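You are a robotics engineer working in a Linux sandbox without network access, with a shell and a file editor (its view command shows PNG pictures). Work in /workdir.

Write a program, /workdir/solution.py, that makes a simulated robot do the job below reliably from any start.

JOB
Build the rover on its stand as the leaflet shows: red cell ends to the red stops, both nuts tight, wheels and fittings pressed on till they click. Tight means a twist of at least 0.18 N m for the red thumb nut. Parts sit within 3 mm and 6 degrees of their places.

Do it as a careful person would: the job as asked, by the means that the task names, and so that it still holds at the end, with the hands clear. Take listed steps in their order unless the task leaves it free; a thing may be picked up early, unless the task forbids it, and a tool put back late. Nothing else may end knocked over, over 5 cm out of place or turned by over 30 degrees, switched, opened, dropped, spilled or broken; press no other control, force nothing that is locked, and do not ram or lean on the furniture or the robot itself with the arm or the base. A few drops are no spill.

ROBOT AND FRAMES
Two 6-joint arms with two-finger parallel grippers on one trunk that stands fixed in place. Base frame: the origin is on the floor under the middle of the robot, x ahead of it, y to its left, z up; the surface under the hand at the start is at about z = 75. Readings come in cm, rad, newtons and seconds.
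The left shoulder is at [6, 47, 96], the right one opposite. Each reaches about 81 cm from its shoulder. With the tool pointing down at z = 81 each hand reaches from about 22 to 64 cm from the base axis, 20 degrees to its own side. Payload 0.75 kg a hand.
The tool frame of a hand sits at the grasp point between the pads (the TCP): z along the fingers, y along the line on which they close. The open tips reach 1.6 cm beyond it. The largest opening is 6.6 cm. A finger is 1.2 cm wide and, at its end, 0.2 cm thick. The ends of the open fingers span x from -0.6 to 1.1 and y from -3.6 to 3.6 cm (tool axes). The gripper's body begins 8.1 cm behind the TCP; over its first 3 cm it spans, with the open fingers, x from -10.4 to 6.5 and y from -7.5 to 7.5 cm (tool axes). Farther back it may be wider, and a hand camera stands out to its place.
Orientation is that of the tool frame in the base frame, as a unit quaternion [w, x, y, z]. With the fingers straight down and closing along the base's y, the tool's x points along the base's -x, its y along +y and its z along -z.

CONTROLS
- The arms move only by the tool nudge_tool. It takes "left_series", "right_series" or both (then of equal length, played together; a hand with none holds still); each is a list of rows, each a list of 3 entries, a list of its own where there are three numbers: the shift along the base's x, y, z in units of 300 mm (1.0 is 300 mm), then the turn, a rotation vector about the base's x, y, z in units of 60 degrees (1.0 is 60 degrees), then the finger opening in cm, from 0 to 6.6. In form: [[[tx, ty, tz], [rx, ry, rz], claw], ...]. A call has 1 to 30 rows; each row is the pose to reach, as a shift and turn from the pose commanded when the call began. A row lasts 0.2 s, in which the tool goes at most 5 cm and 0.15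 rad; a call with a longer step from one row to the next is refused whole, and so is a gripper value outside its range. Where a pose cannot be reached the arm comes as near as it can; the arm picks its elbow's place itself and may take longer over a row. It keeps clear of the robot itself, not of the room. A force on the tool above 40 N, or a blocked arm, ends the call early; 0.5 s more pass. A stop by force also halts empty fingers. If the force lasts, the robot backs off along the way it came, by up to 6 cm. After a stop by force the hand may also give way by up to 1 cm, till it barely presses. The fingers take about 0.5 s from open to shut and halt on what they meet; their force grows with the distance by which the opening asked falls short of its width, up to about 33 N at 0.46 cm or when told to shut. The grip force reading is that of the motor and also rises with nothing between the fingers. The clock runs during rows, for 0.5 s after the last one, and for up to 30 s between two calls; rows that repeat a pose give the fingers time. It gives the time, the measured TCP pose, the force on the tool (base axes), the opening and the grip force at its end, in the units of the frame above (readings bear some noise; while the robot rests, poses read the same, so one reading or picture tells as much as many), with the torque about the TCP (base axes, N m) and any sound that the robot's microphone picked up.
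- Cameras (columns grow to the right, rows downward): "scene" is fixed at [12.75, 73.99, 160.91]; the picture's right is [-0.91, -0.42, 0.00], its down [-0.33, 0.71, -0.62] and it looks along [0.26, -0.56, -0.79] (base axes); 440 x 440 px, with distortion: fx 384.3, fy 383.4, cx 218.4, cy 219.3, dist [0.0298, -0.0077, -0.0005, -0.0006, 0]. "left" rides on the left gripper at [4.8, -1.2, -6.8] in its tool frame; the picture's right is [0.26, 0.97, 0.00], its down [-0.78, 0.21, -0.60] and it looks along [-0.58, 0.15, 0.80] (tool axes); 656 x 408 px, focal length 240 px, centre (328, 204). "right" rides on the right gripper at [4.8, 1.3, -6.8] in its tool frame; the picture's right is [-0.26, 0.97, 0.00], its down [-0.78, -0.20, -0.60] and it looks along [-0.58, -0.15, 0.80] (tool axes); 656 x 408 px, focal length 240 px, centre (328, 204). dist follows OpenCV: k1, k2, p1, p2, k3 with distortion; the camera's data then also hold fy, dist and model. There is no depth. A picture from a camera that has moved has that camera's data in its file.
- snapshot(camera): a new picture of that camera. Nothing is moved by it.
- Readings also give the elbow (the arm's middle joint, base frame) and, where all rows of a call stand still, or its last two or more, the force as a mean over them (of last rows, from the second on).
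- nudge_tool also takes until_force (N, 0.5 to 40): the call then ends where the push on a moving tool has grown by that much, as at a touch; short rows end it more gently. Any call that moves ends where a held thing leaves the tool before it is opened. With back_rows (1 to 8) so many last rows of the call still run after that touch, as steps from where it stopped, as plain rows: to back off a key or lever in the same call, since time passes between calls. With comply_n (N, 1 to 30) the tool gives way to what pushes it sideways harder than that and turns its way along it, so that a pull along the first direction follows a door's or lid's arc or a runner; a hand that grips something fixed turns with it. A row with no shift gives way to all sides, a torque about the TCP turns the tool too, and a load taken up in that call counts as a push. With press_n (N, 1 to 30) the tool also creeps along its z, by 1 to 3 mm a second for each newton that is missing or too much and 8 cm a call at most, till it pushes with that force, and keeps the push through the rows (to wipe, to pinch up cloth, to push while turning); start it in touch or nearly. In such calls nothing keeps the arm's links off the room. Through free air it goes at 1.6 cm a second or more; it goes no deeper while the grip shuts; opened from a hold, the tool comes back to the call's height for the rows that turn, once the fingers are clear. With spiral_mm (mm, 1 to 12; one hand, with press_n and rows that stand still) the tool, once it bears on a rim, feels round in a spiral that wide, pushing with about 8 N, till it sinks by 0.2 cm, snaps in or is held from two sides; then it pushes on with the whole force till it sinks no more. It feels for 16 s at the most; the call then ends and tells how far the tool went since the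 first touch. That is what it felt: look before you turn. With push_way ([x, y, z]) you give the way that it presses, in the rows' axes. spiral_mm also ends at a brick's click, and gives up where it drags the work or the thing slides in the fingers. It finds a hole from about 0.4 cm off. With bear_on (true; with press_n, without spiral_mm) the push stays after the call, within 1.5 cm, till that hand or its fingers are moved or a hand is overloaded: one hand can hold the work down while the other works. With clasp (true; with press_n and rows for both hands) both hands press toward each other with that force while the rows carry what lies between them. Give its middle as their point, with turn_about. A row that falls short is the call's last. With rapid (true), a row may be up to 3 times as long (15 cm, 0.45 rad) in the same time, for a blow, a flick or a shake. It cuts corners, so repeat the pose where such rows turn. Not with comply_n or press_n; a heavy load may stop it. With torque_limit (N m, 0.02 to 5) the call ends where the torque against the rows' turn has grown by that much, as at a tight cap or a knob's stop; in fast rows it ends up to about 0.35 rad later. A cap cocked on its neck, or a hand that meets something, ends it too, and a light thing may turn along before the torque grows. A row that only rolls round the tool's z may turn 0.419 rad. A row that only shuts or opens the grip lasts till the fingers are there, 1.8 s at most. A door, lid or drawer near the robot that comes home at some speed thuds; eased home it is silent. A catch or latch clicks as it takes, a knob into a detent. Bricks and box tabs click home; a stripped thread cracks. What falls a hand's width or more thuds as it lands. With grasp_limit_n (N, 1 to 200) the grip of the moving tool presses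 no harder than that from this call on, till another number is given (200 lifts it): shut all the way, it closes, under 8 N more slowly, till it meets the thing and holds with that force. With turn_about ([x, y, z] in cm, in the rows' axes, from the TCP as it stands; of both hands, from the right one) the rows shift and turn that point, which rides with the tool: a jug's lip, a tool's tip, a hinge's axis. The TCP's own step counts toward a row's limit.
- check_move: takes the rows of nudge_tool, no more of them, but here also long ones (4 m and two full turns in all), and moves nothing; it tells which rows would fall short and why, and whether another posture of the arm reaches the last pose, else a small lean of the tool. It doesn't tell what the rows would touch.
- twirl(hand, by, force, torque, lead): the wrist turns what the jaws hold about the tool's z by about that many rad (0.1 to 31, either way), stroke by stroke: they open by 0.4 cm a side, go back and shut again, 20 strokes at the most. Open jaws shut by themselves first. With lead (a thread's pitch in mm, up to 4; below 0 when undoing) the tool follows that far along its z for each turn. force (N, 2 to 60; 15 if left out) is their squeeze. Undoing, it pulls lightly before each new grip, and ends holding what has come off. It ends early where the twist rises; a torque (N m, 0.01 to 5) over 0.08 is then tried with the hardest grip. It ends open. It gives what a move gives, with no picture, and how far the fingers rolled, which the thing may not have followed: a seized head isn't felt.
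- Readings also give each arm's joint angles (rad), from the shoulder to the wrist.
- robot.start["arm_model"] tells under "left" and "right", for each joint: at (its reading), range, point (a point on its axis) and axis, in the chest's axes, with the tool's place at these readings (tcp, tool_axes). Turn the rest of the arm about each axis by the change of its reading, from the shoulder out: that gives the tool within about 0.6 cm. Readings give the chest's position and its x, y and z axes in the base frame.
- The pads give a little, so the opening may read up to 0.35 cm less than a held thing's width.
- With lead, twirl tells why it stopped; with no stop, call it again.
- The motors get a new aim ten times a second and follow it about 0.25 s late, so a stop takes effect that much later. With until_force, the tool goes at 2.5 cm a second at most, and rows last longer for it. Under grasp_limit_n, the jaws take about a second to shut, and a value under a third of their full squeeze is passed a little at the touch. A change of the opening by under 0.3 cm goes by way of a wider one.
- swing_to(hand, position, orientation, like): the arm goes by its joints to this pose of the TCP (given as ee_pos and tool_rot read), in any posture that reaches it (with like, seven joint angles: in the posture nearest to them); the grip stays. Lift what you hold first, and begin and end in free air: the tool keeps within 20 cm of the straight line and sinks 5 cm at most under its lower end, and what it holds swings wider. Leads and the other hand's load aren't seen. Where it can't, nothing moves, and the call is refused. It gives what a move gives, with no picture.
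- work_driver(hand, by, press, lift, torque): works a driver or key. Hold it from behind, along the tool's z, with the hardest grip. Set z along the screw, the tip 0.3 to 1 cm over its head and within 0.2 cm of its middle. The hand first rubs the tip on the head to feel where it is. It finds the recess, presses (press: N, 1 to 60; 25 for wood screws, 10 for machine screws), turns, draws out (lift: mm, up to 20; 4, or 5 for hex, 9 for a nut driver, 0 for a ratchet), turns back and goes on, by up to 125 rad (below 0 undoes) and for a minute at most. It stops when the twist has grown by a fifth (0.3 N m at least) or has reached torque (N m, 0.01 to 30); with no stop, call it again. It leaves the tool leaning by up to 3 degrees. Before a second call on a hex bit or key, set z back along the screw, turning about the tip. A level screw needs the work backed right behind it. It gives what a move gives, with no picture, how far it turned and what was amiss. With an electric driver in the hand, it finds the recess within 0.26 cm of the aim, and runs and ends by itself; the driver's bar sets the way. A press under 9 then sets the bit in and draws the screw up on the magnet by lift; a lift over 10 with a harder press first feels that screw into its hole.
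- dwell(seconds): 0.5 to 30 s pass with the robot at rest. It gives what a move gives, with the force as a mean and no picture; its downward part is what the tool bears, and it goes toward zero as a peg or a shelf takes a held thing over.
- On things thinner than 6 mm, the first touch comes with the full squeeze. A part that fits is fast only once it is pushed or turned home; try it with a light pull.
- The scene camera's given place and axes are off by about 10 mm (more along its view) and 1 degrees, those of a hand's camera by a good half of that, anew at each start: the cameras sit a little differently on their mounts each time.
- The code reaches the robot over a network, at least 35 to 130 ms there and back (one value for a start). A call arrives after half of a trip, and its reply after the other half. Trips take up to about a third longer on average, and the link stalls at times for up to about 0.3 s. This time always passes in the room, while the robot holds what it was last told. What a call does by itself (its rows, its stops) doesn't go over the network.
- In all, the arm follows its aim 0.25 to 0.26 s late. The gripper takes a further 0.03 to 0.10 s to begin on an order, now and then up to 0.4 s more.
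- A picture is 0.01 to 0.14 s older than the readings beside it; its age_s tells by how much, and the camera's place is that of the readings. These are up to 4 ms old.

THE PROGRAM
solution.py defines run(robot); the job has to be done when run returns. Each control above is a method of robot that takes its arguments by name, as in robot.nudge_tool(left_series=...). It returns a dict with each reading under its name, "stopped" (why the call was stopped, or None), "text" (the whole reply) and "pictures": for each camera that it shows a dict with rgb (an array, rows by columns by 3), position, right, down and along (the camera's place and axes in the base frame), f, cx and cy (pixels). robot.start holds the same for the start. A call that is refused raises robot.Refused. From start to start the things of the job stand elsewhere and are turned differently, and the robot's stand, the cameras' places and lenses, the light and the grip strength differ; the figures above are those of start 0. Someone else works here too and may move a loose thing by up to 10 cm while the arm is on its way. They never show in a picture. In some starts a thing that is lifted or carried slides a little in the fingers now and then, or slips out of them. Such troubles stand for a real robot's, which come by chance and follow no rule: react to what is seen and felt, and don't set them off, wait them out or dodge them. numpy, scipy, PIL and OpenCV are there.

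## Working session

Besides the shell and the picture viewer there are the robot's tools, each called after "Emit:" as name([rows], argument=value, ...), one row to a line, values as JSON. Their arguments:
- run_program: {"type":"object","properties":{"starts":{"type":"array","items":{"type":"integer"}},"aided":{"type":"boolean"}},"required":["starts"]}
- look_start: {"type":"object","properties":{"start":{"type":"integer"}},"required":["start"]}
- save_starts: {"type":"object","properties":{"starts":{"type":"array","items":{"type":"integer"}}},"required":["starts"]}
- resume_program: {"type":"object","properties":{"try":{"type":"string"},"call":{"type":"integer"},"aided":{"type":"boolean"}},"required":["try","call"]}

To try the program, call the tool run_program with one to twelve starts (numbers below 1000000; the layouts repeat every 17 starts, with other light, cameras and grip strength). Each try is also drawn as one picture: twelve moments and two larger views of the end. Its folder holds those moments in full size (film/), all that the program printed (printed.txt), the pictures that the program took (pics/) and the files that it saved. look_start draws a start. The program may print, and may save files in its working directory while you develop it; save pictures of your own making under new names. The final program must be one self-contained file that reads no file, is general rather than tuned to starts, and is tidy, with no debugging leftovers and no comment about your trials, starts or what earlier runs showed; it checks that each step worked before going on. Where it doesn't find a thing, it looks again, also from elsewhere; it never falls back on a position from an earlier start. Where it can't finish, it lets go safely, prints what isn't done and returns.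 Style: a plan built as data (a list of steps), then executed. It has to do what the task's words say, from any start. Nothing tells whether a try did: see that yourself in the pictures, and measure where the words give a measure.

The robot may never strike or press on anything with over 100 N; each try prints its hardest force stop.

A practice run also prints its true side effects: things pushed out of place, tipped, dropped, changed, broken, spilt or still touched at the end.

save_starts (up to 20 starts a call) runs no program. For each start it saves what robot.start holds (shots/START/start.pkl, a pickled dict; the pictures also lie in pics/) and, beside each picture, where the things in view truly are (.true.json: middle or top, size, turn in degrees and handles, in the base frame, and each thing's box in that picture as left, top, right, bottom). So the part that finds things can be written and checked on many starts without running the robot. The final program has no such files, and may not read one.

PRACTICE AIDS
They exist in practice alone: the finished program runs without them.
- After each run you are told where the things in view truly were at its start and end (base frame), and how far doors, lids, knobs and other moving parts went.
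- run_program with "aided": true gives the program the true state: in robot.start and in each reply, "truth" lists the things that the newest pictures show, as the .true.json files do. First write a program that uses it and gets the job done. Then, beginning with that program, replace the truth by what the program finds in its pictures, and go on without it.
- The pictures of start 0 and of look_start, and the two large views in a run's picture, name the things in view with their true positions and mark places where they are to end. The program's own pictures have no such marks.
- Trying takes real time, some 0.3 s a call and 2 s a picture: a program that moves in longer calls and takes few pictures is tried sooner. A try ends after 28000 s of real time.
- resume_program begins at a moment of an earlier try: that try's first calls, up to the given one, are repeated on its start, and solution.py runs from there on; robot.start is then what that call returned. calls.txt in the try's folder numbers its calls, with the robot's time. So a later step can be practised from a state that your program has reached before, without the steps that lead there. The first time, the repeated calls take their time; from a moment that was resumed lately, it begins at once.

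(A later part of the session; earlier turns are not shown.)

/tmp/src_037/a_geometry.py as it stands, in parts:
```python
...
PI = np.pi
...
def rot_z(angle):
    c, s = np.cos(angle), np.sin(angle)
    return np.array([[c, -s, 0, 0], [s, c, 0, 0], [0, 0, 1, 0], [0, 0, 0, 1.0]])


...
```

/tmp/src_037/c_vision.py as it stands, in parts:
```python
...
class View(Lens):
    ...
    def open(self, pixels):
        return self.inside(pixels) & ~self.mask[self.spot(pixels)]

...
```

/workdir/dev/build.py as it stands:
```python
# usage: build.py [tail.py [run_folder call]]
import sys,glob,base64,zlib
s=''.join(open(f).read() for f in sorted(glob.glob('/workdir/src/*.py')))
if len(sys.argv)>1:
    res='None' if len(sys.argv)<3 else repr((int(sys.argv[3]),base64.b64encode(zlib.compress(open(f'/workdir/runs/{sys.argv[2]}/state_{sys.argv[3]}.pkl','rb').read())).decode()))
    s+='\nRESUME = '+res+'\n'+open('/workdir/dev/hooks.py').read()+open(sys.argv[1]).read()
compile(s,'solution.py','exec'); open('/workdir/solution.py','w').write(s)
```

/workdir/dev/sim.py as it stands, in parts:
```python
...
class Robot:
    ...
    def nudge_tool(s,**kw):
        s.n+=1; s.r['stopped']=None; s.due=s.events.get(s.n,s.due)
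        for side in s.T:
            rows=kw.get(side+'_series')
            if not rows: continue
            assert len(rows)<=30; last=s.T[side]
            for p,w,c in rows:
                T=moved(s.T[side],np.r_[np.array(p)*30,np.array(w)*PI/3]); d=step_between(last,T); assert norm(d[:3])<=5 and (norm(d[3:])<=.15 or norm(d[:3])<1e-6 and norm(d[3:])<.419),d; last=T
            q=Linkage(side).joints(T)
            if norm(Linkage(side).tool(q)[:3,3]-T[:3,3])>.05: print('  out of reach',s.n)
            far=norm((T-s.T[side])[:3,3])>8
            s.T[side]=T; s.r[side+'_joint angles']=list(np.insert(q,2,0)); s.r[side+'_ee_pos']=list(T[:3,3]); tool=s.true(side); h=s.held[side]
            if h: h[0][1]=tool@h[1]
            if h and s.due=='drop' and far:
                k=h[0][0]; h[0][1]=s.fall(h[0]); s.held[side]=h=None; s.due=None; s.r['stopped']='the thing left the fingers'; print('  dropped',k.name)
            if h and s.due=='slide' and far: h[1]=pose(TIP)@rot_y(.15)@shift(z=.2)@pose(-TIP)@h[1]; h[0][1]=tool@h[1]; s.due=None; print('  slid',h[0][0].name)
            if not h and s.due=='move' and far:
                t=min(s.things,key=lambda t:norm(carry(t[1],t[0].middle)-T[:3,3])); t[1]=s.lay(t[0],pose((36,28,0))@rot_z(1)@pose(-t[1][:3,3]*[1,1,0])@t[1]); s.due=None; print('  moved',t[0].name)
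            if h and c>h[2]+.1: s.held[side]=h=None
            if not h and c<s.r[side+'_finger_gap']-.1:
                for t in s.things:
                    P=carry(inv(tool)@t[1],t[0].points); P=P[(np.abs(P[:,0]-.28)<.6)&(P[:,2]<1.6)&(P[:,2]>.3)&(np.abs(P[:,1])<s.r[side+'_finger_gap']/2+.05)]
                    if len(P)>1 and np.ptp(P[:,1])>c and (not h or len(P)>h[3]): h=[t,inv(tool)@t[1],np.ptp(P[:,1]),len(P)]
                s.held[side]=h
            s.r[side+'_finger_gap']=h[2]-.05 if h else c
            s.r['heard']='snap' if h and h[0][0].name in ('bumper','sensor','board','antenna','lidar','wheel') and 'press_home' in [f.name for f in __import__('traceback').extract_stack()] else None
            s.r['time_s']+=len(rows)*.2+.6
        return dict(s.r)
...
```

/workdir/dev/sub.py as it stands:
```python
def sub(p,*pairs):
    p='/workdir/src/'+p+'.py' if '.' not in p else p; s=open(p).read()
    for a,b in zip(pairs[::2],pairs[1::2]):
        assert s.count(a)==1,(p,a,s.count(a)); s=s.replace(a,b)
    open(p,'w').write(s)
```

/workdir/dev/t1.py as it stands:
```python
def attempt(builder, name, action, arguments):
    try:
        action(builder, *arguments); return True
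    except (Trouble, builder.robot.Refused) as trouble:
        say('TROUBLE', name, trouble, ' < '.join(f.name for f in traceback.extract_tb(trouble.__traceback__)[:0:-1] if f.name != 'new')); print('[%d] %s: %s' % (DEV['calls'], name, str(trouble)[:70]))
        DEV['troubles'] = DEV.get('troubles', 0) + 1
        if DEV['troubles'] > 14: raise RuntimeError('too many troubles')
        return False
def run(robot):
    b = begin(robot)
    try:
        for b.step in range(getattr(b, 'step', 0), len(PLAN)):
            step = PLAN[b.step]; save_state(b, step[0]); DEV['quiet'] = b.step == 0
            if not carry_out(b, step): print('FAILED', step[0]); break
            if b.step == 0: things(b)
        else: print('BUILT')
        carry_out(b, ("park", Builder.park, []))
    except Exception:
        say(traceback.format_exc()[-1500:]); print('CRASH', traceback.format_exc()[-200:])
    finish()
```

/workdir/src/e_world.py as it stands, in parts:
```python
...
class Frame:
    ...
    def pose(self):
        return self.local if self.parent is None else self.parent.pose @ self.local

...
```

```bash
cd /workdir; cat src/a_geometry.py src/e_zchart.py
```

```text
"""Builds the toy rover on its stand with two arms and their hand cameras.

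Lengths are in cm and angles in rad; poses are 4 x 4 matrices.
"""
import functools
import itertools

import cv2
import numpy as np
from scipy.spatial import ConvexHull, cKDTree
from scipy.spatial.transform import Rotation

cv2.setNumThreads(1)
PI = np.pi
DEG = PI / 180
TABLE = 75.0
UP = np.array([0, 0, 1.0])
AREA = (20, 80), (-50, 92)


# ---------------------------------------------------------------- poses

def turn(vector):
    return cv2.Rodrigues(np.array(vector, float))[0]


def turn_vector(matrix):
    return Rotation.from_matrix(matrix).as_rotvec()


def pose(place=(0, 0, 0), axes=None):
    out = np.eye(4)
    out[:3, 3] = place
    if axes is not None:
        out[:3, :3] = axes
    return out


def shift(x=0.0, y=0.0, z=0.0):
    return pose((x, y, z))


def rot_x(angle):
    c, s = np.cos(angle), np.sin(angle)
    return np.array([[1, 0, 0, 0], [0, c, -s, 0], [0, s, c, 0], [0, 0, 0, 1.0]])


def rot_y(angle):
    c, s = np.cos(angle), np.sin(angle)
    return np.array([[c, 0, s, 0], [0, 1, 0, 0], [-s, 0, c, 0], [0, 0, 0, 1.0]])


def rot_z(angle):
    c, s = np.cos(angle), np.sin(angle)
    return np.array([[c, -s, 0, 0], [s, c, 0, 0], [0, 0, 1, 0], [0, 0, 0, 1.0]])


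def inv(a):
    return pose(-a[:3, :3].T @ a[:3, 3], a[:3, :3].T)


def carry(a, points):
    return np.asarray(points, float) @ a[:3, :3].T + a[:3, 3]


def unit(v):
    v = np.asarray(v, float)
    return v / (np.linalg.norm(v, axis=-1, keepdims=True) + 1e-12)


def norm(v):
    return float(np.linalg.norm(v))


def ramp(value, low, high):
    return np.clip((value - low) / (high - low), 0, 1)


def wrap(angle):
    return (angle + PI) % (2 * PI) - PI


def moved(a, step):
    """The pose shifted by step[:3] and turned about its own origin by step[3:], in outer axes."""
    return pose(a[:3, 3] + step[:3], turn(step[3:]) @ a[:3, :3])


def step_between(a, b):
    return np.r_[b[:3, 3] - a[:3, 3], turn_vector(b[:3, :3] @ a[:3, :3].T)]


def between(a, b, stride, twist):
    """Poses on the straight way from a to b, with b but without a."""
    step = step_between(a, b)
    count = int(max(norm(step[:3]) / stride, norm(step[3:]) / twist)) + 1
    return np.array([moved(a, step * (k + 1) / count) for k in range(count)])


def turn_onto(a, b):
    """The smallest rotation that takes direction a to direction b."""
    cross = np.cross(a, b)
    if norm(cross) < 1e-9 and np.dot(a, b) < 0:
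        return turn(PI * unit(np.cross(a, np.roll(a, 1) + 0.1)))
    return turn(unit(cross) * np.arctan2(norm(cross), np.dot(a, b)))


def nearest_spin(a, b):
    """Pose a, turned about its own z axis to be as like b as it can."""
    own = a[:3, :3].T @ b[:3, :3]
    return a @ rot_z(np.arctan2(own[1, 0] - own[0, 1], own[0, 0] + own[1, 1]))


def heading(a):
    return float(np.arctan2(a[1, 0], a[0, 0]))


# ---------------------------------------------------------------- solids

# Hue in degrees, its tolerance, and the least saturation of the coloured materials.
HUES = {"orange": (18, 11, 0.5), "red": (1, 11, 0.35), "blue": (214, 18, 0.35), "teal": (172, 14, 0.35),
        "green": (149, 27, 0.28), "yellow": (44, 11, 0.4), "wood": (33, 10, 0.3)}
GREY = np.array([139.0, 138.0, 130.0])
MATERIALS = list(HUES) + ["black", "slate", "white", "metal", "steel", "faint", "open"]
CODE = {name: i for i, name in enumerate(MATERIALS)}
OPEN = CODE["open"]
# How surely a material differs from whatever lies behind it.
DISTINCT = np.array([0.8] * len(HUES) + [0.7, 0.3] + [0.0] * 5)


class Solid:
    """A convex body of one material; holes are convex bodies cut out of it."""

    def __init__(self, corners, material, holes=()):
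        self.corners = np.array(corners, float)
        self.material = material
        self.holes = list(holes)
        hull = ConvexHull(self.corners)
        same = np.abs(hull.equations[:, None] - hull.equations[None]).max(2) < 1e-6
        first, face = np.unique(same.argmax(1), return_inverse=True)
        self.planes = hull.equations[first]
        edges = [(*np.delete(hull.simplices[i], k), face[i], face[j])
                 for i, row in enumerate(hull.neighbors) for k, j in enumerate(row)
                 if j > i and face[i] != face[j]]
        self.edges = np.array(edges)
        self.sharp = (self.planes[self.edges[:, 2], :3] * self.planes[self.edges[:, 3], :3]).sum(1) < 0.8
        self.centre = (self.corners.min(0) + self.corners.max(0)) / 2
        self.radius = np.linalg.norm(self.corners - self.centre, axis=1).max()

    def at(self, where):
        out = object.__new__(Solid)
        out.__dict__.update(self.__dict__)
        out.corners, out.centre = carry(where, self.corners), carry(where, self.centre)
        normals = self.planes[:, :3] @ where[:3, :3].T
        out.planes = np.c_[normals, self.planes[:, 3] - normals @ where[:3, 3]]
        out.holes = [hole.at(where) for hole in self.holes]
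        return out

    def span(self, eye, rays):
        """Where rays enter and leave, and through which planes."""
        slope = rays @ self.planes[:, :3].T
        reach = -(self.planes[:, :3] @ eye + self.planes[:, 3]) / np.where(slope == 0, 1e-12, slope)
        enter, leave = np.where(slope < 0, reach, -np.inf), np.where(slope >= 0, reach, np.inf)
        return enter.max(1), leave.min(1), enter.argmax(1), leave.argmin(1)

    def distance(self, points):
        """A lower bound of the distance to points; negative inside."""
        return (points @ self.planes[:, :3].T + self.planes[:, 3]).max(-1)

    def outlines(self, eye, cut=False):
        """End points of the sharp edges and of the contours seen from the eye."""
        facing = self.planes[:, :3] @ eye + self.planes[:, 3] > 0
        a, b = facing[self.edges[:, 2]], facing[self.edges[:, 3]]
        keep = self.sharp if cut else (self.sharp & (a | b)) | (a != b)
        return self.corners[self.edges[keep, :2]]


def box(xs, ys, zs, material, holes=()):
    return Solid(list(itertools.product(xs, ys, zs)), material, holes)


def lathe(profile, material, x=0.0, y=0.0, holes=()):
    """A round body about a line along z, from (height, radius) pairs."""
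    count = 24 if max(r for _, r in profile) > 0.58 else 12
    angles = (np.arange(count) + 0.5) * 2 * PI / count
    grow = 1 + (PI / count) ** 2 / 3
    return Solid([(x + grow * r * np.cos(a), y + grow * r * np.sin(a), z) for z, r in profile for a in angles],
                 material, holes)


def rod(zs, radius, material, x=0.0, y=0.0, holes=()):
    return lathe([(z, radius) for z in zs], material, x, y, holes)


def slab(xs, ys, zs, corner, material, holes=()):
    """A plate with rounded corners."""
    middles = [(xs[1] - corner, ys[1] - corner), (xs[0] + corner, ys[1] - corner),
               (xs[0] + corner, ys[0] + corner), (xs[1] - corner, ys[0] + corner)]
    return Solid([(x + corner * np.cos(a), y + corner * np.sin(a), z)
                  for k, (x, y) in enumerate(middles) for a in (k + np.arange(5) / 4) * PI / 2 for z in zs],
                 material, holes)


def placed(solids, where):
    return [solid.at(where) for solid in solids]


def thinned(points, spacing):
    """Indices of one point in each cube of a grid."""
    return np.sort(np.unique(np.floor(points / spacing + 0.37), axis=0, return_index=True)[1])


def skin(solids, spacing):
    """Points all over the outside of some solids, edges first, with their normals and materials."""
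    random, found = np.random.default_rng(0), []
    for i, solid in enumerate(solids):
        hull = ConvexHull(solid.corners)
        faces = solid.corners[hull.simplices]
        areas = np.linalg.norm(np.cross(faces[:, 1] - faces[:, 0], faces[:, 2] - faces[:, 0]), axis=1) / 2
        face = random.choice(len(faces), int(5 * areas.sum() / spacing ** 2) + 20, p=areas / areas.sum())
        shares = random.dirichlet(np.ones(3), len(face))
        on_edge = np.arange(len(face)) % 3 == 0
        shares[on_edge] = random.dirichlet(np.full(3, 0.08), on_edge.sum())
        points = np.einsum("nk,nkj->nj", shares, faces[face])
        keep = np.ones(len(points), bool)
        for other in solid.holes + solids[:i] + solids[i + 1:]:
            keep &= other.distance(points) > 0.005
        found.append(np.c_[points, hull.equations[face, :3], np.full(len(face), CODE[solid.material]), on_edge][keep])
    found = np.concatenate(found)
    found = found[np.argsort(-found[:, 7], kind="stable")]
    return found[:, :3], found[:, 3:6], found[:, 6].astype(int)


def cast(solids, eye, rays):
    """For each unit ray the distance to the first solid, that solid's index (or -1) and its normal."""
    depth, index, normal = np.full(len(rays), np.inf), np.full(len(rays), -1), np.zeros((len(rays), 3))
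    if not solids:
        return depth, index, normal
    offsets = np.array([s.centre for s in solids]) - eye
    clear = (offsets ** 2).sum(1) - np.array([s.radius for s in solids]) ** 2
    near = (offsets @ rays.T > np.sqrt(np.maximum(clear, 0))[:, None]) | (clear < 0)[:, None]
    for i, solid in enumerate(solids):
        which = np.flatnonzero(near[i])
        if not len(which):
            continue
        enter, leave, plane, _ = solid.span(eye, rays[which])
        facing = solid.planes[plane, :3]
        for hole in solid.holes:
            start, end, _, wall = hole.span(eye, rays[which])
            through = (start <= enter + 1e-6) & (enter < end)
            enter = np.where(through, end, enter)
            facing = np.where(through[:, None], -hole.planes[wall, :3], facing)
        hit = (enter < leave - 1e-5) & (enter > 0) & (enter < depth[which])
        which = which[hit]
        depth[which], index[which], normal[which] = enter[hit], i, facing[hit]
    return depth, index, normal


class Chart:
    """The table from above, in cells of 1 cm: where it is bare, and where the leaflet's easel stands."""

    CELLS = np.stack(np.meshgrid(np.arange(*AREA[0]), np.arange(*AREA[1]), TABLE, indexing="ij"), -1)[:, :, 0]

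    def __init__(self):
        self.bare, self.paper = np.zeros(self.CELLS.shape[:2], bool), np.zeros(self.CELLS.shape[:2])
        self.easel = np.zeros((0, 3))

    def cell(self, points):
        at = np.rint(points[..., :2] - self.CELLS[0, 0, :2]).astype(int).clip(0, np.array(self.bare.shape) - 1)
        return at[..., 0], at[..., 1]

    def add(self, view):
        pixels, offsets = view.project(self.CELLS), self.CELLS - view.camera[:3, 3]
        spots, distance = view.spot(pixels), np.linalg.norm(offsets, axis=2)
        seen = view.open(pixels) & (offsets @ view.camera[:3, 2] > 3)
        colours = view.soft[spots]
        pale = (colours.min(2) > 0.75 * colours.max(2)) & (colours.max(2) > 70)
        calm = cv2.blur(view.edges[0].max(0), (5, 5))[spots] < 0.12
        self.bare |= seen & pale & calm & (distance < 42)
        warmth = (colours[..., 0] - colours[..., 1]) / (colours.max(2) + 20)
        self.paper += seen * (ramp(warmth, 0.01, 0.04) * (2 - calm) - pale * calm) * ramp(distance, 70, 30)

    def find_easel(self):
        """Puts points on the sheet whose foot has paper behind it and none before or beside it."""
        paper, best = np.tanh(self.paper), (-np.inf, None)
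        along, across = (a.ravel() for a in np.meshgrid(np.arange(-23.5, 24), np.arange(-3.5, 5)))
        inside = np.where((np.abs(along) < 20.5) & (across > 0), 1, -1)
        feet = self.CELLS[(self.CELLS[..., 0] > 58) & (np.abs(self.CELLS[..., 1] - 20) < 25)]
        for yaw in np.arange(-28, 29, 2) * DEG:
            scores = paper[self.cell(feet[:, None] + carry(rot_z(yaw), np.c_[across, along, 0 * along]))] @ inside
            best = max(best, (scores.max(), pose(feet[scores.argmax()]) @ rot_z(yaw)), key=lambda entry: entry[0])
        self.easel = carry(best[1], [(0.25 * z - 1, y, z) for z in range(32) for y in range(-22, 23)])

    def room(self):
        """For each cell, how far it is to the nearest one that isn't bare."""
        return cv2.distanceTransform(np.pad(self.bare, 1).astype(np.uint8), cv2.DIST_L2, 5)[1:-1, 1:-1]

    def grazing(self, tool, gap):
        """The cost of the hand's body hanging low over rims, holders and other clutter."""
        corners = carry(tool, hand_shape(round(gap, 1))[1][16:])
        return 3 * (ramp(corners[:, 2] - TABLE, 2.6, 1.2) * (self.room()[self.cell(corners)] < 1.5)).max()
```

```bash
cd /workdir; python - <<'EOF'
exec(open('dev/sub.py').read())
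sub('/workdir/dev/sim.py', '''            if h and c>h[2]+.1: s.held[side]=h=None
''', '''            if not h and s.due=='shove' and 'draw' in [f.name for f in __import__('traceback').extract_stack()]:
                t=next(t for t in s.things if t[0].name=='stand'); t[1]=pose((8,4,0))@t[1]@rot_z(PI-.1); s.due=None; print('  shoved stand')
            if h and c>h[2]+.1: s.held[side]=h=None
''')
EOF
python dev/build.py dev/t1.py; (timeout 75 python dev/sim.py 22 shove=1 2>&1 | tail; grep -E 'burden|drawn|route|TROUBLE|STATE' /tmp/sim22/log.txt | cut -c1-150 | head -60)
```

```text
[0 0s] STATE find the kit rss 96 MB
[90 127s] STATE make room round the stand rss 210 MB
[90 127s] burden 11.6 [52.15 14.7 ] 13
```

```bash
cd /workdir; (timeout 170 python dev/sim.py 22 shove=1 2>&1 | tail; grep -E 'burden|drawn|route|TROUBLE|STATE' /tmp/sim22/log.txt | cut -c1-150 | head -50) & (timeout 170 python dev/stub.py 38 2>&1 | tail -3); wait
```

```text
BUILT
38 sim 1091s pics 211 cpu 112s
[0 0s] STATE find the kit rss 96 MB
[90 127s] STATE make room round the stand rss 210 MB
[90 127s] burden 11.6 [52.15 14.7 ] 13
[90 127s] burden 19.9 [52.15 14.7 ] -167
[90 127s] burden 7.4 [48.87 16.99] -7
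[90 127s] burden 7.5 [48.87 16.99] 173
[90 127s] burden 7.7 [48.17 15.05] -7
[90 127s] burden 9.2 [48.17 15.05] 173
```

```bash
cd /workdir; for s in 85 89 90 93 95 96 97 98; do echo $s $(stat -c '%y' runs/037_start$s/state_0.pkl runs/037_start$s/log.txt runs/037_start$s/film.png | cut -c12-19) $(ls runs/037_start$s/pics | wc -l) $(tail -1 runs/037_start$s/log.txt); done; df -h /workdir | tail -1; du -sh runs | cut -f1; head -c 600 runs/037_start96/calls.txt
```

```text
85 10:16:07 11:08:42 00:00:00 530 [1088 1648s] END real 3155s
89 10:15:31 11:04:57 00:00:00 480 [1014 1536s] END real 2965s
90 10:15:34 11:09:07 00:00:00 502 [1066 1637s] END real 3213s
93 10:16:10 11:07:58 00:00:00 546 [1023 1531s] END real 3108s
95 10:16:08 10:58:27 00:00:00 446 [883 1290s] END real 2539s
96 10:16:05 10:57:52 00:00:00 418 [791 1224s] END real 2507s
97 10:15:34 11:16:54 00:00:00 590 [1247 1860s] END real 3680s
98 10:15:32 11:04:01 00:00:00 482 [970 1461s] END real 2910s
/dev/vda        252G  9.4G   72G  12% /
7.4G
1 1.8 s nudge_tool
2 1.9 s snapshot
3 10.2 s nudge_tool
4 10.3 s snapshot
5 16.1 s nudge_tool
6 16.2 s snapshot
7 22.5 s nudge_tool
8 24.6 s nudge_tool
9 24.6 s snapshot
10 28.6 s nudge_tool
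11 28.8 s snapshot
12 34.7 s nudge_tool
13 40.5 s nudge_tool
14 40.6 s snapshot
15 47.3 s nudge_tool
16 47.4 s snapshot
17 50.7 s nudge_tool
18 50.8 s snapshot
19 53.6 s nudge_tool
20 53.7 s snapshot
21 57.1 s nudge_tool
22 57.3 s snapshot
23 60.6 s nudge_tool
24 60.7 s snapshot
25 67.5 s nudge_tool
26 67.6 s snapshot
27 100.0 s nudge_tool
28 100.2 s snapshot
29 103.7 s nudge_tool
30 103.8 s snapshot
31 10
```

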